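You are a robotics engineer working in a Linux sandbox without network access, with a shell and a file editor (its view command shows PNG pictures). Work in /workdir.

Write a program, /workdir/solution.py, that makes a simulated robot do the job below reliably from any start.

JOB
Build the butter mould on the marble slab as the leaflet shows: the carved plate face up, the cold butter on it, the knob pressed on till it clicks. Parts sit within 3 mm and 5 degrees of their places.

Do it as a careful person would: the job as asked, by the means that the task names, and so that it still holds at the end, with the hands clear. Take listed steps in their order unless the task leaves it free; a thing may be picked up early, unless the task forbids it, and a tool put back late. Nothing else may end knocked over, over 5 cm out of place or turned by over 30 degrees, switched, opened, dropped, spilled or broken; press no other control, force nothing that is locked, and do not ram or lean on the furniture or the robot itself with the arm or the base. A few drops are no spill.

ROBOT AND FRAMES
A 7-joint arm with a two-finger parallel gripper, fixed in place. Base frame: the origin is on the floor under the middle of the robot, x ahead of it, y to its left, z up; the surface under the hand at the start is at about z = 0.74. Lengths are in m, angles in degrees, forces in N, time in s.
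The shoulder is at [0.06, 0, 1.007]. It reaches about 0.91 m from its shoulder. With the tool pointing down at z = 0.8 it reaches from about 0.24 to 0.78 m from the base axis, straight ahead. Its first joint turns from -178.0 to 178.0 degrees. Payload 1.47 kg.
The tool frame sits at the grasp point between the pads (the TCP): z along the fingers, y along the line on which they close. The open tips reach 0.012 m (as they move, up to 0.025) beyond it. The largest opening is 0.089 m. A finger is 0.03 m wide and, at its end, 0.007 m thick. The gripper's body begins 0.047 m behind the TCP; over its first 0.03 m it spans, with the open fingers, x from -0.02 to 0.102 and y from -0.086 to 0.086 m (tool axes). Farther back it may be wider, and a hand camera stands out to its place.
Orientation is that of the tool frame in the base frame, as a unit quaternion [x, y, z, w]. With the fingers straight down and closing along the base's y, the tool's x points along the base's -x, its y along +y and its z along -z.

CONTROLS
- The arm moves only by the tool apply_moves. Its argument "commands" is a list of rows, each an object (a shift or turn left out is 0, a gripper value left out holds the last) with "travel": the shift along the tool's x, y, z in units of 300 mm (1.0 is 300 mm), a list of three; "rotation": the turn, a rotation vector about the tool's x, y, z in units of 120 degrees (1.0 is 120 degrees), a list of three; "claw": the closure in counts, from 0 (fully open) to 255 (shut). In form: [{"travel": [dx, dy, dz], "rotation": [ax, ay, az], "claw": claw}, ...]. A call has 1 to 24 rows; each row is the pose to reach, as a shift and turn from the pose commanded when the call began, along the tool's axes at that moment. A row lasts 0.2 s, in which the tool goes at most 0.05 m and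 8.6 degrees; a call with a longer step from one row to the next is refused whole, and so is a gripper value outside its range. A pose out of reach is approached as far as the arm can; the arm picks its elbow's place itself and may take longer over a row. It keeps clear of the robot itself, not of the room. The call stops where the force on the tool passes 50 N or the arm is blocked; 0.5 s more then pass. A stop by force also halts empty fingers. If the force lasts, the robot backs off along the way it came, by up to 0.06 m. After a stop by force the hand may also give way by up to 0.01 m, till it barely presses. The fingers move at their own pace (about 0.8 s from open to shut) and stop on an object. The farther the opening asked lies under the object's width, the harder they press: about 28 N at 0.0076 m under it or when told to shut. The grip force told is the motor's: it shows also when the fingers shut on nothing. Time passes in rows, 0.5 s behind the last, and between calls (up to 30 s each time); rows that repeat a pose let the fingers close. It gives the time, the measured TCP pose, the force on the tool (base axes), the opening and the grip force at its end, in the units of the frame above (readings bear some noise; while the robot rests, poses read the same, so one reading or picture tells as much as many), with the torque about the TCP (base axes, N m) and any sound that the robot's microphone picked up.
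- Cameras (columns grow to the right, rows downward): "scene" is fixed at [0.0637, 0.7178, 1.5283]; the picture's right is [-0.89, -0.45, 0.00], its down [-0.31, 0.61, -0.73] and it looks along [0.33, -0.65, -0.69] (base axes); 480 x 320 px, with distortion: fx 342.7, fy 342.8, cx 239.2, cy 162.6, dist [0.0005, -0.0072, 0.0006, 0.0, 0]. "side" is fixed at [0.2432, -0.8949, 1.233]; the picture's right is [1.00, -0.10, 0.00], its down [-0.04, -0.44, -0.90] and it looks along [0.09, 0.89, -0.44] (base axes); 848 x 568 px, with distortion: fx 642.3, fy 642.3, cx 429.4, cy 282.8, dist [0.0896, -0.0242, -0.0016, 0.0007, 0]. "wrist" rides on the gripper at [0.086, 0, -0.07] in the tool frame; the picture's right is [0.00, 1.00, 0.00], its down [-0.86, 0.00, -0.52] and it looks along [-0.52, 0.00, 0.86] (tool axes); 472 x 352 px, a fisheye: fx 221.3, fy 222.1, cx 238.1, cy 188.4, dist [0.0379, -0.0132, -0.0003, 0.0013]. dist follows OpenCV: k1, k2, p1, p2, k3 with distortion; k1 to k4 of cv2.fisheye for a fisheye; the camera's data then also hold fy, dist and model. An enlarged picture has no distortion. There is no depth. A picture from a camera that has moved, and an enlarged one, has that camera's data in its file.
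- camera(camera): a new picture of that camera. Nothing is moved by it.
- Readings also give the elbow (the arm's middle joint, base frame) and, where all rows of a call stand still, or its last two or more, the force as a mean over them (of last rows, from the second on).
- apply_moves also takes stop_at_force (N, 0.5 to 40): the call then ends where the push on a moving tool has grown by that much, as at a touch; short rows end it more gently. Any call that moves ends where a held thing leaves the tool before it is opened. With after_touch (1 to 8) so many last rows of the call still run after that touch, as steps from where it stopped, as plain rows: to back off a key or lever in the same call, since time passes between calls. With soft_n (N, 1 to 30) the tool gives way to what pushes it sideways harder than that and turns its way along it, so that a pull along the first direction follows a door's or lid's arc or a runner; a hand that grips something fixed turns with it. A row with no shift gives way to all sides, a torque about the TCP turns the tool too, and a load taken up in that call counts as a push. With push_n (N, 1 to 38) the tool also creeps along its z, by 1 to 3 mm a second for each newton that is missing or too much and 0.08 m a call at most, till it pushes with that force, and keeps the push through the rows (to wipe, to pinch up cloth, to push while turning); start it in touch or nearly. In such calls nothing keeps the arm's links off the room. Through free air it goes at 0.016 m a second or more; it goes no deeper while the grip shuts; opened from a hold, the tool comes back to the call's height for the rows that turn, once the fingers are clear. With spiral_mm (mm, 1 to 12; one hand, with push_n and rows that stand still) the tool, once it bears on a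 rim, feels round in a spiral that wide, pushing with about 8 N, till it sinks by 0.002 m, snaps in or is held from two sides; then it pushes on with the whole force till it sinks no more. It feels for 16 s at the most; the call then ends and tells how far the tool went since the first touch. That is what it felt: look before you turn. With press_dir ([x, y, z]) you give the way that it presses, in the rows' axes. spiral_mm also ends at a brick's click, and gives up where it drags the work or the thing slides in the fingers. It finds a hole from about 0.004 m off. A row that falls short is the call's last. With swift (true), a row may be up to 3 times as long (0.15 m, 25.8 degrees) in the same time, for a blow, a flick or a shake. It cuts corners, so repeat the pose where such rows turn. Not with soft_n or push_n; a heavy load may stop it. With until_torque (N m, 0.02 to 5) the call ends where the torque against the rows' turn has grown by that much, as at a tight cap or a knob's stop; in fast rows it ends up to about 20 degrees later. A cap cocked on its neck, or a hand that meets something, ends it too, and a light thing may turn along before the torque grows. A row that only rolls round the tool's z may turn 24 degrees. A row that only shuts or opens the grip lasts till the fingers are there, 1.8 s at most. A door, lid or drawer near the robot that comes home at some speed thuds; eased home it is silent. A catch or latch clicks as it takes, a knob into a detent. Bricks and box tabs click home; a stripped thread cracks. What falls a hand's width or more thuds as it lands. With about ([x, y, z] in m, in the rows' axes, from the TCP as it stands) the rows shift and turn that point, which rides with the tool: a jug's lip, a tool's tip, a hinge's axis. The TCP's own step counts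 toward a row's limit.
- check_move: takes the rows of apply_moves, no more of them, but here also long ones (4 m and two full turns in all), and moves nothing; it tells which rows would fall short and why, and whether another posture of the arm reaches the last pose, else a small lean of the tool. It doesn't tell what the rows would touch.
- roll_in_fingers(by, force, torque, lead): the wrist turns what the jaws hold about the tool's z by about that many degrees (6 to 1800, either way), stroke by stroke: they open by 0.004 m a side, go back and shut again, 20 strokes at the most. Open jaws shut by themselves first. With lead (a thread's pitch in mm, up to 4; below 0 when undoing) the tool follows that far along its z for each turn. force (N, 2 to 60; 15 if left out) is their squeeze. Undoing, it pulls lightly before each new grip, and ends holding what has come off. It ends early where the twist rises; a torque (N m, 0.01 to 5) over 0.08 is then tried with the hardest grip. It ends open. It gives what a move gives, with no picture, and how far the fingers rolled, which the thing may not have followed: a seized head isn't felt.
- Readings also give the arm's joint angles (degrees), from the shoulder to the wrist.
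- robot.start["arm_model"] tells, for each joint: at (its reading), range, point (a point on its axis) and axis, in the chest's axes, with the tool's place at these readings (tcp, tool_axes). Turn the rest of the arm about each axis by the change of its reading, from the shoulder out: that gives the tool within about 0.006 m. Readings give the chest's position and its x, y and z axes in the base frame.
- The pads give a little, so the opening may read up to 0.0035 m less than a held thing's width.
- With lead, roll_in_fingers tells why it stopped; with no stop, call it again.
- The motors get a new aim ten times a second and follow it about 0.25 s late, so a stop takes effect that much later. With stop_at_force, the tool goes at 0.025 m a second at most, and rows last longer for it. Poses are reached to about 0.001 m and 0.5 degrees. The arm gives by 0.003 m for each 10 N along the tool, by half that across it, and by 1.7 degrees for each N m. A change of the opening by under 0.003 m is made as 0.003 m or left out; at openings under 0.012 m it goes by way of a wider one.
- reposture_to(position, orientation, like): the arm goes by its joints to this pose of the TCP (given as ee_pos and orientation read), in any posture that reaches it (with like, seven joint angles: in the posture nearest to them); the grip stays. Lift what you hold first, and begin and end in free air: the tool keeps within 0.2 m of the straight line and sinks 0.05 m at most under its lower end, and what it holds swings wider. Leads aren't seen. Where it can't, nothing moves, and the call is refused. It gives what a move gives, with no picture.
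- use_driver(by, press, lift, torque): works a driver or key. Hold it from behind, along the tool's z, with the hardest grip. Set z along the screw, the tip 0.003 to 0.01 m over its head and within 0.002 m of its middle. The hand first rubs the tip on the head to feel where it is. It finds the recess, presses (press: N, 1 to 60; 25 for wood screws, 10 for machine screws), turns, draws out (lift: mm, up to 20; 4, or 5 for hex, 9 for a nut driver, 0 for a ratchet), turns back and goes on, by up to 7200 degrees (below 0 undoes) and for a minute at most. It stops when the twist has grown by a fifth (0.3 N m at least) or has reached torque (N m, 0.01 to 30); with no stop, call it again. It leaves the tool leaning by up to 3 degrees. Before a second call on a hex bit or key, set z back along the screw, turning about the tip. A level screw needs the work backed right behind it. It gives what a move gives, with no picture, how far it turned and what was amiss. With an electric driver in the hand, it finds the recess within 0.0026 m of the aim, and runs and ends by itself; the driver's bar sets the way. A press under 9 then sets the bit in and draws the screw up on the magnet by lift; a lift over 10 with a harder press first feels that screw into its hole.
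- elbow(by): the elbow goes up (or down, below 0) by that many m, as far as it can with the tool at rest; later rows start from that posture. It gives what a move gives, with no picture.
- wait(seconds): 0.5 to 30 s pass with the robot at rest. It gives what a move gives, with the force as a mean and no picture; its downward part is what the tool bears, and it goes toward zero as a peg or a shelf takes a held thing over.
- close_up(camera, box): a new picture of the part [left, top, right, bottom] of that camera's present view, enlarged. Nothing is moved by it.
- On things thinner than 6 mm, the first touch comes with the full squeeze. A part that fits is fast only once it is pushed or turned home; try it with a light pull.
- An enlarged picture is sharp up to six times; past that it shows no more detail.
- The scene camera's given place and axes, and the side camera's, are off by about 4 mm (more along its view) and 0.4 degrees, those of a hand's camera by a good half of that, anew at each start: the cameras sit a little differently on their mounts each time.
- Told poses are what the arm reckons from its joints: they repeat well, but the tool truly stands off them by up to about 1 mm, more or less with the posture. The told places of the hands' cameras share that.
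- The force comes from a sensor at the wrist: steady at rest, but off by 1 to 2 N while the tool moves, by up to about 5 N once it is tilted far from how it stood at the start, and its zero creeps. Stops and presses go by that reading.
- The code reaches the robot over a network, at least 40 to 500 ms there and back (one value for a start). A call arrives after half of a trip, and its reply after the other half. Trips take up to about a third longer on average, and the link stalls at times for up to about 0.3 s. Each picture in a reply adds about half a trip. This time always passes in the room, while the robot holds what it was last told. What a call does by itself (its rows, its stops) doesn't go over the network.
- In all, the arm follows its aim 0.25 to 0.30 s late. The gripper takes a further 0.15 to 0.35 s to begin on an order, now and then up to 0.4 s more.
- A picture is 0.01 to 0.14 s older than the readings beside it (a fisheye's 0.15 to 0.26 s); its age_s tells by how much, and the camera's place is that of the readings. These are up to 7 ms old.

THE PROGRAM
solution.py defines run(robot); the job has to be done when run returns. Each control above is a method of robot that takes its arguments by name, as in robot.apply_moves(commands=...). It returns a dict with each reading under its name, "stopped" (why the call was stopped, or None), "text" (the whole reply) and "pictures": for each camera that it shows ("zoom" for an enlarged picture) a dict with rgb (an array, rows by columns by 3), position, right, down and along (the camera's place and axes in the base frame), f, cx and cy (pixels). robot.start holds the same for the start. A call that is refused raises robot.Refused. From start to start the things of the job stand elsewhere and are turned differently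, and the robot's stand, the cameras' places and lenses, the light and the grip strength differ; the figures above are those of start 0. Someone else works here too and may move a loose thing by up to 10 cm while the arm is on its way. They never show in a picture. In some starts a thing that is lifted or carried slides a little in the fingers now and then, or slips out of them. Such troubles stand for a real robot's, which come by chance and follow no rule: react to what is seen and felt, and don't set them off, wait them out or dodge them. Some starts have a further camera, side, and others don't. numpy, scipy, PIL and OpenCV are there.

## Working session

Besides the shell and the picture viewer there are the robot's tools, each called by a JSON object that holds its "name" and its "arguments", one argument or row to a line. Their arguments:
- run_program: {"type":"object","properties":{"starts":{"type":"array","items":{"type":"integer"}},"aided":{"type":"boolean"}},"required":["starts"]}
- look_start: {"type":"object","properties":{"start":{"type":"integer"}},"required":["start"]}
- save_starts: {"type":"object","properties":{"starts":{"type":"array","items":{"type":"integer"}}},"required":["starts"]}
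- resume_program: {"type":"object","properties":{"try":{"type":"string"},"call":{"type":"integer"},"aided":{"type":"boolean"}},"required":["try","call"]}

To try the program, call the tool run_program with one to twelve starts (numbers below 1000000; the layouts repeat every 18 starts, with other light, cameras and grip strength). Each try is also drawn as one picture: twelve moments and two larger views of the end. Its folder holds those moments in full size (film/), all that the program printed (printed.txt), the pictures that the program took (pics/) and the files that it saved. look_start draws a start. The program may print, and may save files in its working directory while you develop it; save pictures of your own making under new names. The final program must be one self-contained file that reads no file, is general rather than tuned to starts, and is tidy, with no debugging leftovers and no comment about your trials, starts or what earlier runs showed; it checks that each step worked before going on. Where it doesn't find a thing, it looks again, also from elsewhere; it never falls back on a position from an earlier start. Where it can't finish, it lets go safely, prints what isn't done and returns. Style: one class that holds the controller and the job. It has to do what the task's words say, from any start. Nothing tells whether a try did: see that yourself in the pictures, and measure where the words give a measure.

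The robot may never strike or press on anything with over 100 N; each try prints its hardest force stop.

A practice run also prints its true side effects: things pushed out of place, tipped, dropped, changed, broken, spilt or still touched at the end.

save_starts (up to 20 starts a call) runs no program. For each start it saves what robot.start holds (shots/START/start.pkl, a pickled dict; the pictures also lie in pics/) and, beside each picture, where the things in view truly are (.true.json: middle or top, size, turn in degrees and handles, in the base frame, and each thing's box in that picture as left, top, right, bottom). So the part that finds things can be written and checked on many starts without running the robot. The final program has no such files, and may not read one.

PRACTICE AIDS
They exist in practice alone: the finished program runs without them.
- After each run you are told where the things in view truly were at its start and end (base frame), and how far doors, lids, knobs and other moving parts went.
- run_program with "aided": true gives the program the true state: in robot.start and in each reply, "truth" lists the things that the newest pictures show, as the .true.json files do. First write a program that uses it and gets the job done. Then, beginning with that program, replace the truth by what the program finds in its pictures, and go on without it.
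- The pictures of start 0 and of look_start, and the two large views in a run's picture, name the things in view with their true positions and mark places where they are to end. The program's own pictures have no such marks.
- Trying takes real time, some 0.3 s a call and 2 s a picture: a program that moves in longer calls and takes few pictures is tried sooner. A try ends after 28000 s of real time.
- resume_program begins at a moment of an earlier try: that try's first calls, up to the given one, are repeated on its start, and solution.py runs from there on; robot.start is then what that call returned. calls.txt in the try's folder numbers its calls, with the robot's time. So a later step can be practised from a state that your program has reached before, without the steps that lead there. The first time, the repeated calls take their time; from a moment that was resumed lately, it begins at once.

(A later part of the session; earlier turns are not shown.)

```bash
cd /workdir; cat src/g_job.py; cat src/z_dev.py
```

```text
    # ------------------------------------------------------------------ taking and setting down

    def refit(self, part):
        """Corrects the pose of a loose part from a close view, and gives how far it was off."""
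        views, others = [self.look_at(part)], [other for other in self.obstacles(part) if other.kind != "tile"]
        fitted = self.best_fit(part.kind, [part.pose], views, self.spread(part), others, 8 * MM)
        self.log("refit", part.kind, fitted.support, self.mmdeg(np.linalg.inv(part.pose) @ fitted.pose))  #DBG
        if fitted.support < 0.6:
            self.lose(part)
        moved = np.abs(self.corners(fitted) - self.corners(part)).max()
        part.pose = fitted.pose
        return moved

    def lose(self, part):
        """Breaks a step off because a loose part is not as it was seen."""
        self.things = self.obstacles(part, self.mould)
        self.missing.append(part)
        raise InterruptedError(f"the {part.kind} is not where it was")

    def take(self, hold):
        """Closes the fingers on a loose part and lifts it a little."""
        part = hold.part
        self.grip(hold.opening)
        hover = self.raised(part.pose @ hold.before, 0.01)
        if not self.travel(self.raised(hover, max(0, TABLE_Z + TALLEST + 0.03 - hover[2, 3]))):
            raise InterruptedError(f"the way to the {part.kind} is not free")
        for _ in range(3):
            moved = self.refit(part)
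            if moved > 5 * MM and self.hold(part, hold.grasp, hold.width, 0).opening != hold.opening:
                raise InterruptedError(f"the {part.kind} has moved")
            near = np.linalg.norm((part.pose @ hold.before - self.tool)[:3, 3]) < 4 * MM
            if not self.glide(part.pose @ hold.before, stop_at_force=4):
                self.lose(part)
            if near and moved < 3 * MM:
                break
        if not self.glide(part.pose @ hold.grasp, 0.004, stop_at_force=4):
            self.lose(part)
        self.grip(hold.width + 2.5 * MM)
        self.grip(hold.width - hold.squeeze)
        self.log("grip", self.opening / MM, self.reply["finger_force"])  #DBG
        self.held = SimpleNamespace(kind=part.kind, pose=np.linalg.inv(hold.grasp), width=hold.width)
        if not (abs(self.opening - hold.width + MM) < 3.5 * MM and self.sight_held([self.look()], (0,))):
            self.held = None
            self.grip(hold.opening)
            self.lose(part)
        self.things = self.obstacles(part, self.mould)
        height = 0.015 + ENTRY[part.kind] * MM * self.on_slab(part)
        if not self.glide(self.raised(self.commanded(), height), 0.005, stop_at_force=15):
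            self.lose(self.let_go())

    def sight_held(self, views, slides=(0, 7, 14, 21)):
        """Corrects the pose of the held part, which may have slid down (mm); False if it is not seen."""
        kind, in_hand = self.held.kind, self.held.pose
        axes = np.abs(in_hand[:3, :3].T)
        spread = np.r_[axes @ (5, 2, 5), axes @ (0.5, 5, 0.8)]
        if kind == "butter":
            kind = "squeezed butter"
            self.models[kind] = self.build_model("butter", axes[:, 1] * ((self.held.width - self.opening) / MM + 0.7))
        elif kind == "knob":
            spread[3:] = 3, 3, 0.1
        guesses = [self.raised(self.tool @ in_hand, -slide * MM) for slide in slides]
        fitted = self.best_fit(kind, guesses, views, spread)
        if fitted.support < 0.7 and len(slides) > 1:
            swung = [self.tool @ self.pose(turn=(0, angle * DEG, 0)) @ in_hand for angle in (-24, -16, -8, 8, 16, 24)]
            fitted = self.best_fit(kind, [fitted.pose] + [self.raised(pose, -slide * MM) for pose in swung
                                                          for slide in slides], views, spread)
        self.log("held", fitted.support, self.mmdeg(np.linalg.inv(guesses[0]) @ fitted.pose))  #DBG
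        if fitted.support > 0.5:
            self.held.pose = np.linalg.inv(self.tool) @ fitted.pose
        return fitted.support > 0.5

    def let_go(self):
        """Opens the fingers a little, draws them back and gives the part as it was left."""
        held, self.held = self.held, None
        part = self.thing(held.kind, self.tool @ held.pose)
        self.things.append(part)
        self.grip(held.width + 8 * MM)
        self.draw_back(self.depth(held.kind, np.linalg.inv(held.pose)) + 0.02)
        return part

    def put_down(self, pose):
        """Sets the held part down on the counter, by sight and then by touch."""
        def tool(height):
            return self.raised(pose, height) @ np.linalg.inv(self.held.pose)

        if not self.travel(tool(PART_ROOM)):
            raise InterruptedError("the way to a free place is blocked")
        self.sight_held([self.look(), self.look_at(self.thing(self.held.kind, self.tool @ self.held.pose))])
        hand = self.apply(tool(0), np.vstack(self.hand_points(self.opening)))
        if self.glide(tool(0.007), 0.005, stop_at_force=4):
            self.glide(tool(max(-4 * MM, TABLE_Z + 0.5 * MM - hand[:, 2].min())), 0.0015, stop_at_force=2)
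        self.log("put down", self.mmdeg(np.linalg.inv(pose) @ self.tool @ self.held.pose), self.reply["contact_force"])  #DBG
        part = self.let_go()
        part.pose = pose
        self.refit(part)

    def set_aside(self):
        """Gets rid of the held part on the free counter, or else right under the hand."""
        self.lift(0.03, 0.006)
        self.sight_held([self.look()])
        part, grasp = self.thing(self.held.kind, self.tool @ self.held.pose), np.linalg.inv(self.held.pose)
        face = max(FACES, key=lambda face: self.pose(turn=np.multiply(face, DEG))[2, :3] @ part.pose[2, :3])
        place = self.free_place(part, SimpleNamespace(grasp=grasp, width=self.held.width, face=face))
        if place is not None and self.route(self.raised(place, PART_ROOM) @ grasp) is not None:
            return self.put_down(place)
        self.glide(self.raised(self.tool, TABLE_Z - self.tool[2, 3]), 0.005, stop_at_force=3)
        self.lose(self.let_go())

    # ------------------------------------------------------------------ seating

    def sight_mould(self, views, others, mates=()):
        """Corrects the pose of the mould and the seats of some kinds of its parts from close views."""
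        fitted = self.best_fit("mould", [self.mould.pose], views, (3, 3, 1, 0.15, 0.15, 1), others, 4 * MM)
        self.log("mould", fitted.support, self.mmdeg(np.linalg.inv(self.mould.pose) @ fitted.pose))  #DBG
        if fitted.support < 0.45:
            raise InterruptedError("the mould is not as it was")
        self.mould.pose = fitted.pose
        for member in self.built:
            if member.kind in mates:
                fitted = self.fit_member(member, views, others, (0.7, 0.7, 0.2, 0.3, 0.1, 0.4), 1.5 * MM)
                if fitted.support > 0.45:
                    member.seat = np.linalg.inv(self.mould.pose) @ fitted.pose
        self.build_mould()

    def fit_member(self, member, views, others, spread, reach):
        others = others + [thing for thing, part in zip(self.members(), self.built) if part is not member]
        return self.fit(member.kind, self.mould.pose @ member.seat, views, spread, others, reach)

    def sight(self, slot):
        """Measures the held part and the mould in the same views."""
        part = self.thing(slot.kind, self.tool @ self.held.pose)
        views = [self.look(), self.look_at(part, self.thing(slot.kind, self.goal(slot)))]
        if not self.sight_held(views):
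            raise InterruptedError(f"the {slot.kind} is not seen in the fingers")
        part.pose = self.tool @ self.held.pose
        self.sight_mould(views, [part, *self.things], MATES.get(slot.kind, ()))

    def seating(self, slot, *offset):
        """The tool pose that has the held part at an offset (mm) from its seat."""
        return self.goal(slot) @ self.pose(np.multiply(offset, MM)) @ np.linalg.inv(self.held.pose)

    def lower(self, slot, aside, force):
        """Lowers the held part till it bears or the fingers near the mould; gives its misfit."""
        fingers = self.hand_points(self.opening + 4 * MM)[0]
        lowest = next(height for height in np.arange(-2.5, 100, 0.5)
                      if self.gap(self.apply(self.seating(slot, *aside, height), fingers), [self.mould]) > 1.2 * MM)
        self.glide(self.seating(slot, *aside, lowest), 0.004, stop_at_force=force)
        self.log("lowered", lowest, *self.misfit(self.tool @ self.held.pose, slot), self.reply["contact_force"])  #DBG
        return self.misfit(self.tool @ self.held.pose, slot)

    def insert(self, slot):
        """Brings the held part into its seat, far enough to be let go."""
        kind = slot.kind
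        if not self.travel(self.seating(slot, 0, 16 * (kind == "side"), ENTRY[kind] + PART_ROOM / MM)):
            raise InterruptedError("the way to the mould is not free")
        self.sight(slot)
        if kind != "butter":
            self.grip(self.held.width - FIRM_GRIP * MM)
        for attempt in range(12):
            aside = self.trials[attempt, :2] * 0.12 * attempt * (ENTRY[kind] > 0)
            self.glide(self.seating(slot, *aside, ENTRY[kind] + 4), 0.005, stop_at_force=6)
            off, height = self.lower(slot, aside, 3)
            if RELEASE[kind] + 1.5 < height < ENTRY[kind] - 1:
                off, height = self.lower(slot, aside, 7)
            if height > RELEASE[kind] + 1.5:
                self.sight(slot)
                off, height = self.misfit(self.tool @ self.held.pose, slot)
            if height <= RELEASE[kind] + 1.5 and (ENTRY[kind] > 0 or off < 0.6 * LEEWAY[kind] + 0.03 * attempt):
                return
        self.lift((ENTRY[kind] + 10 - height) * MM, 0.005)
        raise InterruptedError(f"the {kind} does not go in")

    def press_knob(self, slot):
        """Presses the held knob on its stud till it clicks: briefly, for butter yields to a long push."""
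        for depth in (21, 24, 27, 30):
            start = self.commanded()
            self.follow([self.raised(start, -depth * MM), start])
            self.log("pressed", depth, self.clicked)  #DBG
            self.sight_held([self.look_at(self.thing("knob", self.tool @ self.held.pose))], (0, -4))
            self.lower(slot, (0, 0), 2)
            if self.clicked:
                return
        self.let_go()
        raise RuntimeError("the knob did not click")

    def inspect(self, part, slot):
        """Measures a part that was let go in a slot against the mould."""
        goal = self.goal(slot)
        views = [self.look(), self.look_at(self.thing(part.kind, goal))]
        self.sight_mould(views, self.things)
        goal = self.goal(slot)
        spread = (2, 2, 2, 1, 1.5, 1.5) if ENTRY[part.kind] else (2, 2, 0.3, 0.2, 0.2, 1.5)
        guesses = [self.raised(goal, height * MM) for height in np.arange(0, RELEASE[part.kind] + 2, 5)]
        fitted = self.best_fit(part.kind, guesses, views, spread, self.obstacles(part), 4 * MM)
        self.log("inspect", part.kind, fitted.support, self.mmdeg(np.linalg.inv(goal) @ fitted.pose))  #DBG
        if fitted.support < 0.55:
            self.lose(part)
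        part.pose = fitted.pose

    def push_home(self, part, slot):
        """Presses a part that has entered its seat down with the shut fingers."""
        top = self.raised(part.pose, self.models[part.kind].size[2]) @ self.pose((0.025 * (part.kind == "block"), 0, 0))
        self.grip(0.0)
        tools = [self.hand_pose(top[:3, 3] + self.tip_depth(0.0) * UP, self.yaw(top) + turn) for turn in self.turns("knob")]
        tool = min(tools, key=lambda tool: self.awkwardness(self.raised(tool, 0.005), 0.0, self.obstacles(part)))
        if not self.travel(self.raised(tool, 0.015)):
            raise InterruptedError("the way to the mould is not free")
        self.glide(self.raised(tool, -(self.misfit(part.pose, slot)[1] + 3) * MM), 0.003, stop_at_force=6)
        self.log("pushed")  #DBG
        self.lift(0.03, 0.008)
        self.grip(0.05)
        self.inspect(part, slot)

    def adopt(self, part):
        """Counts a loose part as built in if it sits in a slot, after pushing it home if need be."""
        kind = part.kind
        slot = min(self.slots(kind), key=lambda slot: self.misfit(part.pose, slot)[0])
        off, height = self.misfit(part.pose, slot)
        if kind == "knob" and not self.clicked:
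            return False
        if self.lean(part.pose) < 8 * DEG and off < LEEWAY[kind] + 1 and 2.0 < height < ENTRY[kind] - 1:
            self.push_home(part, slot)
            off, height = self.misfit(part.pose, slot)
        if self.lean(part.pose) > 3 * DEG or off > LEEWAY[kind] or abs(height) > 2.0:
            return False
        self.things = self.obstacles(part, self.mould)
        self.built.append(SimpleNamespace(kind=kind, slot=slot, seat=np.linalg.inv(self.mould.pose) @ part.pose))
        self.build_mould()
        self.log("BUILT", kind, off, height, self.clicked)  #DBG
        return True

    # ------------------------------------------------------------------ the job

    def on_slab(self, part):
        local = self.apply(np.linalg.inv(self.mould.pose), self.corners(part))
        return (np.abs(local[..., :2]) < self.models["slab"].size[:2] / 2).all(-1).any()

    def rearrange(self, parts):
        """Lays one of some parts on the free counter, nearer to upright, or else one that hems them in."""
        near = [thing for thing in self.things if thing.kind in ORDER and all(thing is not part for part in parts)]
        gaps = [self.clearance(thing.pose, self.skin(self.models[thing.kind].bulk, 0.01), parts) for thing in near]
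        for part in parts + [near[index] for index in np.argsort(gaps) if gaps[index] < 0.07]:
            plan = self.plan_move(part)
            if plan is not None:
                self.log("MOVE", part.kind, plan.cost, self.mmdeg(plan.hold.grasp), plan.hold.opening, plan.place[2, :3], plan.place[:2, 3] / MM)  #DBG
                self.take(plan.hold)
                return self.put_down(plan.place)
        raise RuntimeError(f"the {parts[0].kind} can't be taken where it lies")

    def advance(self, kind):
        """Takes the next step towards building in a part of a kind."""
        parts = [thing for thing in self.things if thing.kind == kind]
        if any(self.adopt(part) for part in parts):
            return
        strewn = [thing for thing in self.things if thing.kind in ORDER and self.on_slab(thing)]
        if len(strewn) > 1 or strewn and strewn[0].kind != kind:
            return self.rearrange(sorted(strewn, key=lambda thing: -self.corners(thing)[..., 2].max()))
        plans = [plan for plan in map(self.plan, strewn or parts) if plan is not None]
        if not plans:
            return self.rearrange(strewn or parts)
        plan = min(plans, key=lambda plan: plan.cost)
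        self.log("PLAN", kind, plan.cost, self.mmdeg(plan.hold.grasp), plan.hold.opening, plan.slot.number, plan.slot.turn / DEG)  #DBG
        halfway = (plan.hold.part.pose + self.mould.pose)[:3, 3] / 2
        self.review_things(self.circle(halfway, (90 * np.sign(self.polar(self.tool)[3]),), 0.36))
        if self.missing:
            raise InterruptedError(f"the {self.missing[0].kind} has moved")
        self.take(plan.hold)
        self.insert(plan.slot)
        if kind == "knob":
            self.press_knob(plan.slot)
        self.inspect(self.let_go(), plan.slot)

    def check(self):
        """Looks at the mould from all sides and tells whether all its parts are in their places."""
        self.review_mould(self.circle(self.apply(self.mould.pose, 0.06 * UP), ALL_ROUND, 0.28, self.mould))
        return not self.missing

    def recover(self):
        """Frees the hand, looks round where a step broke off, and finds what is missing."""
        spot = np.r_[(self.middle(self.missing[-1]) if self.missing else self.tool[:3, 3])[:2], TABLE_Z + 0.03]
        if self.held is not None:
            self.set_aside()
        self.grip(min(self.opening + 0.015, FULL_OPENING))
        if self.tool[2, 3] < TABLE_Z + 0.2:
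            self.draw_back(0.04)
        views = self.circle(spot, ALL_ROUND, 0.3)
        self.review_things(views)
        if np.linalg.norm(spot - self.mould.pose[:3, 3]) < 0.28:
            self.check()
        while self.missing:
            lost = max(self.missing, key=lambda thing: np.prod(SIZE[thing.kind]))
            self.search(lost, views, spot)
            self.missing = [thing for thing in self.missing if thing is not lost]

    def build(self):
        """Builds the mould part by part, and makes good whatever breaks a step off."""
        upset = False
        for _ in range(80):
            try:
                if upset or self.missing:
                    self.recover()
                upset = False
                if len(self.built) < len(ORDER):
                    self.advance(ORDER[len(self.built)])
                elif self.check():
                    return
            except InterruptedError as reason:
                print(f"Looking again: {reason}.")
                self.log("INTERRUPTED", reason)  #DBG
                upset = True
        raise RuntimeError("too many steps failed")

    def run(self):
        try:
            self.survey()
            self.build()
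            print("The butter mould is built.")
        except (RuntimeError, self.robot.Refused) as reason:
            print(f"Not done: {', '.join(ORDER[len(self.built):]) or 'the last check'} ({reason}).")
            with contextlib.suppress(InterruptedError, self.robot.Refused):
                if self.held is not None:
                    self.set_aside()
            self.lift(0.08)


def run(robot):
    ButterMould(robot).run()


import pickle, time, traceback, copy, base64
class Tap:
    def __init__(s, robot):
        s.r = robot; s.start = robot.start; s.Refused = robot.Refused; s.calls = [("start", {}, s.pack(robot.start))]
    def pack(s, res):
        res = dict(res)
        res["pictures"] = {k: {**p, "rgb": cv2.imencode(".png", np.ascontiguousarray(p["rgb"]))[1]} for k, p in (res.get("pictures") or {}).items()}
        return res
    def __getattr__(s, name):
        def call(**kw):
            try:
                res = getattr(s.r, name)(**kw)
            except s.Refused as e:
                s.calls.append((name, kw, {"refused": str(e)})); raise
            s.calls.append((name, kw, s.pack(res)))
            return res
        return call
LOG, STATES = [], []
RESUME = None
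INJECT = None
def _n(self): return len(getattr(self.robot, 'calls', [0])) - 1
def _log(self, *a):
    def f(x):
        if isinstance(x, (float, np.floating)): return f"{x:.3g}"
        if isinstance(x, np.ndarray): return "[" + " ".join(f"{v:.2f}" for v in x.ravel()) + "]"
        return str(x)
    LOG.append(f"{_n(self):4d} " + " ".join(f(x) for x in a))
ButterMould.log = _log
ButterMould.mmdeg = lambda self, T: self.between(np.eye(4), T) / np.repeat([MM, DEG], 3)
KEEP = "mould built things missing held mount_fix mount counter counter_colour aim clicked tool opening chest shoulder".split()
def _snap(name):
    old = getattr(ButterMould, name)
    def new(self, *a):
        st = {k: getattr(self, k) for k in KEEP}
        st["args"] = [[v.index for v in x] if isinstance(x, list) and x and hasattr(x[0], "features") else x for x in a]
        STATES.append((_n(self), name, pickle.dumps(st)))
        return old(self, *a)
    setattr(ButterMould, name, new)
for _name in ("advance", "recover", "locate", "rearrange", "review_mould", "review_things"): _snap(_name)
_mv = ButterMould.make_view
def _make_view(self, p):
    v = _mv(self, p); v.index = _n(self); return v
ButterMould.make_view = _make_view
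def restore(b, blob):
    st = pickle.loads(blob); args = st.pop("args"); b.__dict__.update(st); b.build_mould(); return args
def run(robot):
    tap = Tap(robot); t0 = time.process_time()
    try:
        if RESUME:
            name, blob, start = pickle.loads(base64.b64decode(RESUME))
            now = robot.start; start["pictures"] = {"wrist": {**start["lens"], "rgb": np.zeros((352, 472, 3), np.uint8)}}
            tap.start = start; b = ButterMould(tap); restore(b, blob); b.read(now)
            tap.calls[0] = ("start", {}, tap.pack(start))
            b.survey = b.recover if name == "recover" else lambda: None
        else:
            b = ButterMould(tap)
        if INJECT: INJECT(b)
        b.run()
    except Exception:
        LOG.append(traceback.format_exc()); print(traceback.format_exc()[-600:])
    finally:
        LOG.append(f"cpu {time.process_time() - t0:.0f}")
        open("log.txt", "w").write("\n".join(LOG) + "\n")
        pickle.dump(tap.calls, open("tap.pkl", "wb")); pickle.dump(STATES, open("states.pkl", "wb"))
```

```bash
cd /workdir; cat ed.py tap.py calls.py off.py t9.py t8.py build.py; ls runs/029*
```

```text
import glob
def sub(old, new, count=1):
    hits=[f for f in sorted(glob.glob('/workdir/src/*.py')) if old in open(f).read()]
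    assert len(hits)==1, (hits, old)
    s=open(hits[0]).read(); assert count!=1 or s.count(old)==1, (s.count(old), old)
    open(hits[0],'w').write(s.replace(old,new))
def cut(a,b,new):
    hits=[f for f in sorted(glob.glob('/workdir/src/*.py')) if a in open(f).read()]
    assert len(hits)==1, (hits, a)
    s=open(hits[0]).read(); i=s.index(a); j=s.index(b,i+1) if b else len(s)
    open(hits[0],'w').write(s[:i]+new+s[j:])
import pickle,cv2,glob,numpy as np,sys
def load(run):
    C=pickle.load(open(glob.glob(f'/workdir/runs/{run}*/tap.pkl')[0],'rb'))
    for n,k,r in C:
        for p in r.get('pictures',{}).values(): p['rgb']=cv2.imdecode(p['rgb'],cv2.IMREAD_COLOR)
    return C
def sheet(ims,cols=4,size=(472,400)):
    out=[]
    for t,im in ims:
        s=min(size[0]/im.shape[1],size[1]/im.shape[0]); im=cv2.resize(im,None,fx=s,fy=s,interpolation=cv2.INTER_AREA)
        c=np.zeros((size[1],size[0],3),np.uint8); c[:im.shape[0],:im.shape[1]]=im; cv2.putText(c,str(t),(4,18),0,.6,(0,255,255),2); out.append(c)
    cols=min(cols,len(out))
    while len(out)%cols: out.append(out[0]*0)
    cv2.imwrite('/workdir/v/a.png',np.vstack([np.hstack(out[i:i+cols]) for i in range(0,len(out),cols)]))
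if __name__=='__main__':
    C=load(sys.argv[1]); ims=[]
    for a in sys.argv[2:]:
        lo,hi=map(int,a.split('-')) if '-' in a else (int(a),int(a))
        ims+=[(i,p['rgb'][...,::-1]) for i in range(lo,min(hi+1,len(C))) for p in C[i][2].get('pictures',{}).values()]
    sheet(ims,size=(400,400))
import tap,sys
C=tap.load(sys.argv[1]); lo,hi=map(int,sys.argv[2].split('-')); name=sys.argv[3] if len(sys.argv)>3 else None
for i in range(lo,min(hi+1,len(C))):
    n,k,r=C[i]
    if 'ee_pos' in r: print(i,n[:5],r['t'],r['ee_pos'],r['contact_force'],r['wrist_torque'],r['width'],r['finger_force'],len(k.get('commands',[])),(r['stopped'] or '')[:48],[l for l in r['text'].split('\n') if 'sound' in l or 'hear' in l])
    else: print(i,n,r.get('refused',''))
    if name:
        for t in r.get('truth',[]):
            if name in t['name']: print('      ',t['centre'],t['yaw'],t['tilt'],t['foot_top_z'])
import numpy as np, cv2, pickle, glob
from scipy.spatial.transform import Rotation
src=''.join(open(f).read() for f in sorted(glob.glob('/workdir/src/[a-z]_*.py')))
exec(compile(src,'all','exec'))
NAME={'marble slab':'slab','grooved side':'side','end board':'end','brass staple':'staple','carved plate':'plate','cold butter':'butter','pressing block':'block','wooden knob':'knob','leaflet':'leaflet','butter tile':'tile','staple rest':'rest'}
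def mk(i=0):
    return ButterMould(SimpleNamespace(start=pickle.load(open(f'/workdir/shots/{i}/start.pkl','rb')),Refused=KeyError))
def view(b,pic,l):
    T=np.eye(4); T[:3,:3]=Rotation.from_quat(l['orientation']).as_matrix(); T[:3,3]=l['ee_pos']
    b.tool=T; b.opening=l['width']; return b.make_view(pic)
def tpose(b,t):
    k=NAME[t['name']]; yaw=t['yaw']+(90 if k in('end','staple') else 0)
    return k,b.pose([*t['centre'][:2],t['centre'][2]-t['size'][2]/2],[0,0,np.radians(yaw)])
def draw(b,v,things,sc=1,others=()):
    im=cv2.resize(v.picture['rgb'][...,::-1].copy(),None,fx=sc,fy=sc,interpolation=cv2.INTER_CUBIC)
    for t in things:
        model=b.models[t.kind]; camera=b.camera_pose(v); pose=t.pose
        to_eye=b.unit(b.apply(np.linalg.inv(pose),camera[:3,3])-model.points)
        facing=np.stack([(model.first*to_eye).sum(1),(model.second*to_eye).sum(1)]); both=facing.min(0)>0
        middle=b.unit(model.first+model.second); g=b.unit(np.cross(model.tangents,to_eye)); g*=np.sign((g*middle).sum(1))[:,None]
        P=b.apply(pose,model.points+model.radii[:,None]*np.where(both[:,None],middle,g))
        w=np.where(both,model.crease,model.outline)*(facing.max(0)>0)
        u,ok=b.project(v,P); ok&=(w>0)&b.in_sight(v,P,[o for o in list(things)+list(others) if o is not t])&~b.hidden(P,camera[:3,3],pose,model.boxes,-.001)
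        for p in u[ok]: cv2.circle(im,tuple(int(x) for x in ((p+.5)*sc-.5)*16),12,(255,0,255),-1,cv2.LINE_AA,4)
    return im
from off import *
import tap,sys,re
def last(C,i):
    while 'ee_pos' not in C[i][2]: i-=1
    return C[i][2]
def mount(run,b):
    m=re.search(r'calibrated \d+ \[(.*?)\]',open(glob.glob(f'/workdir/runs/{run}*/log.txt')[0]).read())
    v=np.array(m.group(1).split(),float)*np.repeat([MM,DEG],3); b.mount_fix=b.pose(v[:3],v[3:])
def V(b,C,i): return view(b,list(C[i][2]['pictures'].values())[0],last(C,i))
if __name__=='__main__':
    ims=[]
    for run,groups in (('015_start56',[(60,),(62,),(68,69),(71,72),(79,80)]),('015_start57',[(70,),(72,),(79,80),(82,83),(94,95)])):
        C=tap.load(run); b=ButterMould(SimpleNamespace(start=C[0][2])); mount(run,b); V(b,C,next(i for i in range(1,20) if C[i][0]=="camera"))
        for g in groups:
            vs=[V(b,C,i) for i in g]; t=[t for t in C[g[0]][2]['truth'] if 'cold' in t['name']][0]; k,P=tpose(b,t); line=f"{run} {g} {t['tilt']} w={b.opening:.4f}"
            for size in ((99,47,42),(99,46,42),(99,45,42),(98,46,42)):
                SIZE['butter']=size; b.models['butter']=b.build_model('butter')
                f=b.fit('butter',P,vs,(5,5,5,5,5,5),(),6*MM); f=b.fit('butter',f.pose,vs,(5,5,5,5,5,5),(),2*MM)
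                c=b.apply(f.pose,(0,0,.021))-t['centre']; line+=f" | {f.support:.2f} {(b.tool[:3,:3].T@c*1000).round(1)}"
                if size==(99,47,42) and run.endswith('56'): ims.append((g,draw(b,vs[-1],[f])))
            print(line)
    tap.sheet(ims,cols=3,size=(500,560))
from off import *
import data,sys,time
TT=pickle.load(open('truth.pkl','rb'))
def scene(i):
    b=mk(i); V,_=data.survey(i); b.counter=b.find_counter([view(b,p,l) for p,l in V])
    things=[SimpleNamespace(kind=k,pose=P) for k,P in (tpose(b,t) for t in TT[i])]
    b.build_mould(); b.mould=SimpleNamespace(kind='mould',pose=[t for t in things if t.kind=='slab'][0].pose); b.things=[t for t in things if t.kind!='slab']
    return b
if __name__=='__main__':
  for i in range(18):
    b=scene(i); out=[]; t0=time.time()
    for kind in ORDER:
        plans=[(b.plan(p),p) for p in b.things if p.kind==kind]
        ok=[x for x in plans if x[0]]
        if not ok:
            part=plans[0][1]; out.append(f'**{kind} NONE r={b.polar(part.pose)[0]:.2f} move={b.plan_move(part) is not None}'); slot=b.slots(kind)[0]
        else:
            plan,part=min(ok,key=lambda x:x[0].cost); slot=plan.slot
            g=plan.hold.grasp; tilt=np.degrees(np.arccos(-g[2,2]))
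            b.opening=plan.hold.opening; b.held=None; b.aim=b.tool; r1=b.route(b.raised(part.pose@g,.07))
            b.aim=b.tool=b.raised(part.pose@g,.015); b.things=[t for t in b.things if t is not part]; b.held=SimpleNamespace(kind=kind,pose=np.linalg.inv(g)); b.opening=SIZE[kind][1]*MM
            r2=b.route(b.seating(slot,0,16*(kind=='side'),ENTRY[kind]+27)); b.tool=b.seating(slot,0,0,50); b.held=None
            if plan.cost>3 or tilt>1 or not r1 or not r2: out.append(f"{kind[:3]} {plan.cost:.1f}"+(f" t{tilt:.0f}" if tilt>1 else '')+(f" x{g[0,3]*1000:.0f}" if abs(g[0,3])>.001 and tilt<1 else '')+('' if r1 else ' **R1')+('' if r2 else ' **R2'))
        b.things=[t for t in b.things if t is not part]
        b.built.append(SimpleNamespace(kind=kind,slot=slot,seat=b.seats(kind)[slot.number])); b.build_mould()
    print(i,f'{time.time()-t0:.0f}s',' | '.join(out),flush=True)
import glob,sys,re,pickle,base64
src=''.join(open(f).read() for f in sorted(glob.glob('/workdir/src/[a-y]_*.py')))
a=sys.argv
if 'final' in a: src=''.join(l for l in src.splitlines(True) if '#DBG' not in l)
else: src+=open('/workdir/src/z_dev.py').read()
if 'resume' in a:
    run,call=a[a.index('resume')+1:][:2]; d=glob.glob(f'/workdir/runs/{run}*')[0]
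    n,name,blob=[s for s in pickle.load(open(d+'/states.pkl','rb')) if s[0]==int(call) and s[1] in('advance','recover')][0]
    start=dict(pickle.load(open(d+'/tap.pkl','rb'))[0][2]); start['lens']={k:v for k,v in start.pop('pictures')['wrist'].items() if k!='rgb'}; start.pop('truth',None)
    src+=f"RESUME = {base64.b64encode(pickle.dumps((name,blob,start)))!r}\n"; print('resume',name)
if 'inject' in a: src+=open(a[a.index('inject')+1]).read()
compile(src,'s','exec'); open('/workdir/solution.py','w').write(src); print(len(src.splitlines()),'lines')
runs/029_start54:
calls.txt
film
film.png
log.txt
pics
printed.txt
solution.py
states.pkl
tap.pkl

runs/029_start55:
calls.txt
film
film.png
log.txt
pics
printed.txt
solution.py
states.pkl
tap.pkl

runs/029_start57:
calls.txt
film
film.png
log.txt
pics
printed.txt
solution.py
states.pkl
tap.pkl

runs/029_start58:
calls.txt
film
film.png
log.txt
pics
printed.txt
solution.py
states.pkl
tap.pkl

runs/029_start59:
calls.txt
film
film.png
log.txt
pics
printed.txt
solution.py
states.pkl
tap.pkl

runs/029_start60:
calls.txt
film
film.png
log.txt
pics
printed.txt
solution.py
states.pkl
tap.pkl
```

```bash
cd /workdir; grep -v "review \|elbow" runs/029_start55/log.txt | cut -c1-170 | head -130
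```

```text
  36 calibrated 4 [0.73 -0.10 -0.19 -0.21 0.14 -0.18] [253.43 359.39 740.04 0.02 -0.02 126.38]
  36 survey leaflet:0.81@0.436,0.714 end:0.92@0.088,0.644 plate:0.92@0.383,0.119 rest:0.91@0.580,0.213 butter:0.90@0.554,0.099 staple:0.90@0.662,0.311 block:0.88@0.340,0.
  36 PLAN plate 0.564 [-0.00 -0.00 25.12 0.00 180.00 0.00] 0.068 0 0
  38 INTERRUPTED the tile has moved
  47 locate tile 0.74/120 0.41/6 0.34/-38 0.32/-27 0.37/-8 0.39/-6 0.41/10 0.29/-47 0.34/-22 0.38/-6 0.49/54
  56 located tile 0.375 559 [425.14 23.65 785.11] [-0.02 1.00 0.06]
  56 PLAN plate 0.564 [-0.00 -0.00 25.12 0.00 180.00 0.00] 0.068 0 0
  58 INTERRUPTED the tile has moved
  69 locate tile 0.71/111 0.39/-1 0.34/-41 0.43/16 0.37/-15 0.30/-47 0.43/16 0.44/22 0.36/-19 0.60/112 0.31/-34
  79 located tile 0.366 540 [374.41 66.14 773.81] [-0.01 0.99 -0.12]
  79 PLAN plate 0.564 [-0.00 -0.00 25.12 0.00 180.00 0.00] 0.068 0 0
  81 INTERRUPTED the tile has moved
  91 locate tile 0.74/120 0.40/4 0.33/-46 0.34/-21 0.46/34 0.36/-21 0.41/6 0.31/-34 0.41/5 0.35/-18 0.43/14
 100 located tile 0.324 500 [378.23 124.27 791.64] [0.90 0.09 -0.43]
 100 PLAN plate 0.564 [-0.00 -0.00 25.12 0.00 180.00 0.00] 0.068 0 0
 102 INTERRUPTED the tile has moved
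 113 locate tile 0.74/120 0.41/4 0.33/-46 0.43/17 0.40/4 0.30/-47 0.44/25 0.49/42 0.37/-9 0.38/-6 0.39/-6
 122 located tile 0.461 610 [367.33 68.11 782.89] [0.00 -1.00 -0.10]
 122 PLAN plate 0.564 [-0.00 -0.00 25.12 0.00 180.00 0.00] 0.068 0 0
 124 INTERRUPTED the tile has moved
 133 locate tile 0.74/119 0.40/4 0.34/-41 0.49/49 0.40/4 0.37/-15 0.49/49 0.45/27 0.44/17 0.21/-76 0.44/25
 142 located tile 0.363 515 [394.96 47.51 800.96] [1.00 -0.01 -0.07]
 142 PLAN plate 0.564 [-0.00 -0.00 25.12 0.00 180.00 0.00] 0.068 0 0
 144 INTERRUPTED the tile has moved
 154 locate tile 0.72/114 0.40/3 0.33/-45 0.45/31 0.44/16 0.36/-12 0.47/40 0.36/-20 0.36/-18 0.32/-34 0.43/14
 164 located tile 0.314 540 [420.76 15.50 772.54] [-0.01 -1.00 -0.06]
 164 PLAN plate 0.564 [-0.00 -0.00 25.12 0.00 180.00 0.00] 0.068 0 0
 166 INTERRUPTED the tile has moved
 179 locate tile 0.73/117 0.42/10 0.33/-45 0.39/-2 0.44/18 0.40/1 0.43/18 0.41/7 0.41/9 0.42/14 0.31/-34
 189 located tile 0.384 585 [395.85 44.45 817.44] [1.00 0.07 -0.03]
 189 PLAN plate 0.564 [-0.00 -0.00 25.12 0.00 180.00 0.00] 0.068 0 0
 191 INTERRUPTED the tile has moved
 203 locate tile 0.76/125 0.43/12 0.33/-45 0.46/34 0.44/15 0.42/18 0.41/7 0.48/36 0.38/-9 0.39/-0 0.35/-18
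 212 located tile 0.463 610 [367.83 67.54 782.98] [0.00 -1.00 -0.10]
 212 PLAN plate 0.564 [-0.00 -0.00 25.12 0.00 180.00 0.00] 0.068 0 0
 214 INTERRUPTED the tile has moved
 224 locate tile 0.74/122 0.41/6 0.33/-47 0.44/20 0.41/5 0.37/-14 0.44/19 0.38/-11 0.44/21 0.36/-12 0.39/-1
 234 located tile 0.395 540 [402.03 35.62 772.62] [-0.00 -1.00 -0.08]
 234 PLAN plate 0.564 [-0.00 -0.00 25.12 0.00 180.00 0.00] 0.068 0 0
 236 INTERRUPTED the tile has moved
 246 locate tile 0.74/119 0.41/6 0.33/-43 0.47/38 0.22/-69 0.42/11 0.40/4 0.51/53 0.38/-6 0.52/74 0.41/7
 254 located tile 0.315 540 [421.09 15.44 772.99] [-0.00 -1.00 -0.06]
 254 PLAN plate 0.564 [-0.00 -0.00 25.12 0.00 180.00 0.00] 0.068 0 0
 256 INTERRUPTED the tile has moved
 269 locate tile 0.74/120 0.41/5 0.33/-43 0.41/8 0.43/15 0.39/-0 0.45/30 0.42/9 0.49/41 0.41/7 0.33/-27
 279 located tile 0.433 610 [378.13 60.01 784.72] [0.00 -1.00 -0.07]
 279 PLAN plate 0.564 [-0.00 -0.00 25.12 0.00 180.00 0.00] 0.068 0 0
 281 INTERRUPTED the tile has moved
 293 locate tile 0.71/110 0.41/4 0.33/-46 0.42/12 0.43/13 0.41/5 0.37/-8 0.45/24 0.29/-47 0.37/-8 0.48/37
 304 located tile 0.465 610 [372.43 63.62 783.15] [0.00 -1.00 -0.09]
 304 PLAN plate 0.564 [-0.00 -0.00 25.12 0.00 180.00 0.00] 0.068 0 0
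 306 INTERRUPTED the tile has moved
 315 locate tile 0.72/115 0.40/2 0.33/-42 0.47/39 0.37/-15 0.39/-3 0.43/15 0.39/-3 0.41/9 0.40/1 0.39/-1
 325 located tile 0.334 515 [394.36 47.27 798.40] [1.00 -0.03 -0.08]
 325 PLAN plate 0.564 [-0.00 -0.00 25.12 0.00 180.00 0.00] 0.068 0 0
 327 INTERRUPTED the tile has moved
 336 locate tile 0.71/112 0.41/5 0.33/-46 0.46/32 0.42/11 0.37/-16 0.39/-2 0.46/33 0.36/-17 0.51/63 0.34/-20
 345 located tile 0.366 512 [393.77 89.25 799.19] [-0.87 0.15 -0.48]
 345 PLAN plate 0.564 [-0.00 -0.00 25.12 0.00 180.00 0.00] 0.068 0 0
 347 INTERRUPTED the tile has moved
 359 locate tile 0.73/117 0.41/5 0.33/-42 0.40/4 0.44/19 0.43/18 0.38/-3 0.42/11 0.37/-10 0.39/-6 0.31/-43
 368 located tile 0.39 546 [403.25 38.57 785.23] [-0.05 -1.00 -0.03]
 368 PLAN plate 0.564 [-0.00 -0.00 25.12 0.00 180.00 0.00] 0.068 0 0
 370 INTERRUPTED the tile has moved
 380 locate tile 0.73/117 0.40/2 0.31/-55 0.47/41 0.40/2 0.22/-70 0.40/-0 0.43/15 0.38/-6 0.40/4 0.43/18
 391 located tile 0.418 550 [400.23 39.87 786.92] [-0.01 -1.00 -0.05]
 391 PLAN plate 0.564 [-0.00 -0.00 25.12 0.00 180.00 0.00] 0.068 0 0
 393 INTERRUPTED the tile has moved
 402 locate tile 0.73/119 0.41/5 0.33/-46 0.46/34 0.43/17 0.43/12 0.48/50 0.32/-32 0.43/19 0.36/-16 0.35/-20
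 412 located tile 0.415 557 [392.43 48.94 802.59] [1.00 -0.02 -0.06]
 412 PLAN plate 0.564 [-0.00 -0.00 25.12 0.00 180.00 0.00] 0.068 0 0
 414 INTERRUPTED the tile has moved
 424 locate tile 0.74/119 0.41/4 0.34/-38 0.43/14 0.47/39 0.48/33 0.37/-12 0.40/2 0.36/-13 0.41/6 0.42/15
 433 located tile 0.43 585 [396.28 46.62 801.96] [-1.00 0.00 -0.07]
 433 PLAN plate 0.564 [-0.00 -0.00 25.12 0.00 180.00 0.00] 0.068 0 0
 435 INTERRUPTED the tile has moved
 444 locate tile 0.72/113 0.40/2 0.33/-44 0.43/17 0.42/14 0.47/39 0.40/4 0.37/-13 0.46/29 0.44/17 0.47/33
 454 located tile 0.327 540 [420.43 15.86 772.48] [-0.02 -1.00 -0.05]
 454 PLAN plate 0.564 [-0.00 -0.00 25.12 0.00 180.00 0.00] 0.068 0 0
 456 INTERRUPTED the tile has moved
 466 locate tile 0.74/119 0.43/12 0.32/-50 0.36/-19 0.34/-26 0.45/28 0.47/39 0.31/-42 0.44/21 0.38/-9 0.51/70
 475 located tile 0.401 521 [398.08 44.15 780.58] [-0.05 -1.00 -0.03]
 475 PLAN plate 0.564 [-0.00 -0.00 25.12 0.00 180.00 0.00] 0.068 0 0
 477 INTERRUPTED the tile has moved
 489 locate tile 0.72/115 0.40/2 0.33/-46 0.44/19 0.39/-2 0.36/-16 0.44/24 0.37/-10 0.31/-41 0.40/2 0.59/112
 499 located tile 0.388 540 [378.57 61.66 772.50] [0.00 0.99 -0.13]
 499 PLAN plate 0.564 [-0.00 -0.00 25.12 0.00 180.00 0.00] 0.068 0 0
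 501 INTERRUPTED the tile has moved
 510 locate tile 0.73/118 0.40/1 0.33/-47 0.37/-12 0.45/26 0.35/-22 0.40/-0 0.43/19 0.39/-3 0.44/15 0.47/40
 518 located tile 0.32 540 [420.44 15.98 772.48] [-0.00 -1.00 -0.06]
 518 PLAN plate 0.564 [-0.00 -0.00 25.12 0.00 180.00 0.00] 0.068 0 0
 520 INTERRUPTED the tile has moved
 533 locate tile 0.71/111 0.40/1 0.32/-55 0.42/10 0.28/-56 0.42/11 0.41/8 0.58/102 0.43/16 0.48/44 0.58/102
 543 located tile 0.433 610 [373.85 68.09 777.09] [-0.02 -0.99 -0.10]
 543 PLAN plate 0.564 [-0.00 -0.00 25.12 0.00 180.00 0.00] 0.068 0 0
 545 INTERRUPTED the tile has moved
 554 locate tile 0.72/115 0.40/0 0.32/-51 0.39/0 0.44/19 0.39/-4 0.44/22 0.36/-16 0.38/-9 0.33/-28 0.59/109
 564 located tile 0.421 610 [373.05 68.68 777.19] [-0.02 -0.99 -0.10]
 564 PLAN plate 0.564 [-0.00 -0.00 25.12 0.00 180.00 0.00] 0.068 0 0
 566 INTERRUPTED the tile has moved
 576 locate tile 0.70/107 0.40/1 0.33/-47 0.43/16 0.41/7 0.37/-8 0.45/30 0.47/39 0.42/11 0.35/-18 0.43/17
 584 located tile 0.315 540 [421.28 14.91 772.76] [-0.00 -1.00 -0.06]
 584 PLAN plate 0.564 [-0.00 -0.00 25.12 0.00 180.00 0.00] 0.068 0 0
 586 INTERRUPTED the tile has moved
 599 locate tile 0.72/116 0.40/2 0.32/-53 0.38/-6 0.39/-0 0.42/12 0.43/14 0.43/23 0.60/115 0.38/-4 0.42/9
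 608 located tile 0.39 610 [373.68 68.68 779.60] [0.02 -0.99 -0.10]
 608 PLAN plate 0.564 [-0.00 -0.00 25.12 0.00 180.00 0.00] 0.068 0 0
 610 INTERRUPTED the tile has moved
 622 locate tile 0.72/115 0.41/4 0.33/-46 0.43/16 0.37/-14 0.61/120 0.39/-0 0.30/-47 0.32/-33 0.32/-36 0.28/-46
 631 located tile 0.378 540 [374.54 65.49 772.91] [0.00 0.99 -0.12]
 631 PLAN plate 0.564 [-0.00 -0.00 25.12 0.00 180.00 0.00] 0.068 0 0
 633 INTERRUPTED the tile has moved
 644 locate tile 0.73/118 0.40/4 0.33/-44 0.32/-28 0.35/-24 0.46/33 0.42/8 0.40/5 0.33/-27 0.42/12 0.40/4
 654 located tile 0.36 515 [394.07 48.77 801.77] [-1.00 0.00 -0.07]
 654 PLAN plate 0.564 [-0.00 -0.00 25.12 0.00 180.00 0.00] 0.068 0 0
 656 INTERRUPTED the tile has moved
 666 locate tile 0.72/113 0.40/2 0.33/-44 0.37/-9 0.34/-23 0.31/-36 0.33/-30 0.32/-32 0.40/2 0.28/-57 0.38/-6
 674 located tile 0.728 339 [538.56 159.65 743.31] [0.01 0.00 1.00]
 674 PLAN plate 0.564 [-0.00 -0.00 25.12 0.00 180.00 0.00] 0.068 0 0
 679 refit plate 0.949 [-0.21 -0.01 1.46 0.00 -0.11 0.03]
 681 refit plate 0.947 [-0.10 0.40 -0.29 0.00 -0.11 -0.02]
 685 grip 49.9 9.9
 686 held 0.914 [0.04 -1.52 -0.24 0.02 -0.07 0.19]
 691 held 0.896 [0.66 0.24 0.19 0.02 -0.15 0.16]
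 691 mould 0.907 [-0.54 -0.49 -0.17 0.01 -0.07 -0.03]
 694 stopped stopped in row 3: the force on the tool changed by [0.2542, 0.3583, 0.7892] [0.1, 0.0, 1.1]
 694 lowered -1.5 0.902 0.167 [0.1, 0.0, 1.1]
 696 stopped stopped in row 3: the force on the tool changed by [0.2539, 0.3583, 0.7892] [-0.1, -0.1, 0.9]
 696 lowered -1.5 0.638 0.164 [-0.1, -0.1, 0.9]
 698 stopped stopped in row 3: the force on the tool changed by [0.2541, 0.3585, 0.7891] [0.2, 0.6, 0.8]
```

```bash
cd /workdir; grep -v "review \|elbow\|stopped" runs/029_start55/log.txt | cut -c1-170 | tail -n +128 | head -90; python3 tap.py 029_start55 37-38 42-47; grep " review " runs/029_start55/log.txt | head -12
```

```text
 698 lowered -1.5 1.03 0.0666 [0.2, 0.6, 0.8]
 700 lowered -1.5 0.936 4.17 [0.1, 0.3, 0.7]
 702 held 0.912 [0.12 -0.16 -4.30 0.07 -0.57 -0.20]
 702 mould 0.919 [-0.06 0.05 0.25 -0.00 -0.03 0.04]
 704 lowered -2.5 0.244 -0.292 [0.1, 0.0, 1.0]
 708 mould 0.911 [0.23 -0.11 -0.11 0.00 -0.01 -0.06]
 708 inspect plate 0.925 [-0.29 -0.15 -0.02 0.00 -0.00 0.01]
 708 BUILT plate 0.299 -0.0239 False
 708 PLAN butter 0.0798 [0.00 0.00 43.52 180.00 0.00 0.00] 0.065 0 0
 713 refit butter 0.935 [0.52 -0.45 -0.00 0.18 0.50 -0.11]
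 715 refit butter 0.936 [-0.30 0.13 -0.12 0.06 0.18 0.05]
 719 grip 44.9 4.6
 720 held 0.871 [1.34 0.62 0.54 -0.02 -1.15 0.14]
 725 held 0.892 [-1.24 -1.17 -14.73 -0.12 0.28 -0.32]
 725 mould 0.889 [0.68 0.79 -0.01 0.01 0.03 0.16]
 727 lowered -2.5 0.336 1.67 [-0.2, 0.3, -1.2]
 731 mould 0.867 [-0.29 -0.07 0.21 0.00 0.05 0.01]
 731 inspect butter 0.898 [-0.37 -0.88 -0.04 -0.00 -0.00 0.03]
 731 BUILT butter 0.898 -0.0445 False
 731 PLAN side 0.0737 [-0.00 -0.00 72.19 0.00 180.00 0.00] 0.036 1 0
 736 refit side 0.932 [0.11 0.24 0.08 0.04 -0.03 0.06]
 738 refit side 0.936 [0.07 0.03 0.11 0.05 -0.05 -0.05]
 742 grip 18 11.1
 743 held 0.905 [-0.18 0.13 -0.38 0.08 0.04 0.04]
 748 held 0.933 [0.23 0.35 0.18 0.01 -0.04 -0.00]
 748 mould 0.9 [0.01 0.04 -0.17 -0.06 -0.01 -0.07]
 751 lowered 8 0.794 7.53 [0.1, -0.1, -0.7]
 755 mould 0.901 [-0.10 0.02 -0.06 -0.05 -0.00 -0.02]
 755 inspect side 0.927 [0.26 0.13 -0.52 0.25 -0.21 -0.32]
 755 BUILT side 0.633 -0.524 False
 755 PLAN side 0.151 [-0.00 -0.00 72.19 0.00 180.00 0.00] 0.036 0 0
 761 refit side 0.942 [-0.65 0.61 -0.75 0.08 0.01 -0.04]
 763 refit side 0.949 [0.04 -0.24 0.07 0.07 -0.02 -0.04]
 767 grip 18 11.2
 768 held 0.918 [-0.70 -0.36 -0.55 0.05 0.16 0.11]
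 773 held 0.944 [1.58 -0.74 -5.27 0.24 -0.47 -0.05]
 773 mould 0.886 [-0.37 -0.72 -0.63 -0.00 -0.01 -0.12]
 776 lowered 2.5 0.648 2.39 [0.2, 0.7, -0.9]
 780 mould 0.907 [0.14 -0.23 0.72 0.05 -0.01 0.04]
 780 inspect side 0.93 [-0.03 0.07 -0.40 0.12 -0.09 -0.44]
 780 BUILT side 0.771 -0.4 False
 780 PLAN end 0.0402 [0.00 0.00 72.12 180.00 0.00 0.00] 0.032 1 180
 785 refit end 0.94 [1.13 0.03 -0.59 -0.06 0.03 -0.09]
 787 refit end 0.937 [-0.17 -0.11 0.10 -0.05 0.00 0.09]
 791 grip 14.1 12.2
 792 held 0.862 [-0.00 0.44 -0.05 -0.19 -0.02 -0.00]
 794 INTERRUPTED the end slipped out of the fingers
 815   member plate 71 0.582 2.08 0.14
 815 locate plate 0.79/34 0.44/15 0.56/45 0.42/11 0.39/-3 0.54/53 0.47/19 0.50/36 0.43/13
 825 located plate 0.365 299 [136.68 550.97 785.35] [1.00 0.00 -0.01]
 834 locate plate 0.77/27 0.52/31 0.56/25 0.52/33 0.52/33 0.50/27 0.55/21 0.58/38 0.58/57
 844 located plate 0.337 321 [328.87 399.91 763.28] [0.03 0.99 -0.16]
 854 locate plate 0.72/17 0.31/-45 0.46/28 0.48/38 0.48/38 0.46/29 0.48/38 0.50/44 0.53/65 0.52/60
 863 located plate 0.352 353 [145.92 557.40 755.29] [1.00 -0.01 -0.04]
 871 locate plate 0.73/15 0.51/46 0.49/34 0.48/31 0.45/15 0.47/19 0.49/31 0.46/28 0.47/24
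 879 located plate 0.299 326 [299.84 440.16 746.25] [0.11 0.86 0.50]
 889 locate plate 0.67/11 0.56/22 0.65/39 0.52/52 0.61/28 0.69/74 0.77/73 0.66/52 0.50/26
 900 located plate 0.295 135 [305.73 390.30 771.43] [0.14 -0.62 -0.77]
 935 locate plate 0.71/19 0.31/-44 0.49/40 0.49/39 0.49/39 0.44/18 0.46/29 0.50/48 0.49/41 0.51/47
 943 located plate 0.415 313 [137.21 550.77 791.76] [-1.00 -0.00 0.01]
 951 locate plate 0.71/16 0.57/50 0.49/31 0.53/46 0.56/49 0.46/21 0.48/28 0.45/18 0.49/33
 959 located plate 0.356 325 [299.98 442.92 760.52] [0.01 -0.98 -0.22]
 967 locate plate 0.68/11 0.65/39 0.59/47 0.67/40 0.66/66 0.61/41 0.58/39 0.44/9 0.63/58
 975 located plate 0.35 385 [319.70 425.93 770.76] [0.45 -0.86 0.25]
cpu 292
  38   review end 0 0 0.718
  38   review plate 130 0.929 0.316
  38   review rest 125 0.915 0.353
  38   review butter 96 0.9 0.32
  38   review staple 120 0.877 0.429
  38   review block 0 0 0.572
  38   review staple 21 0.675 0.455
  38   review side 24 0.653 0.637
  38   review side 19 0.665 0.678
  38   review knob 59 0.842 0.426
  38   review end 0 0 0.764
  38   review tile 90 0.371 0.322
```

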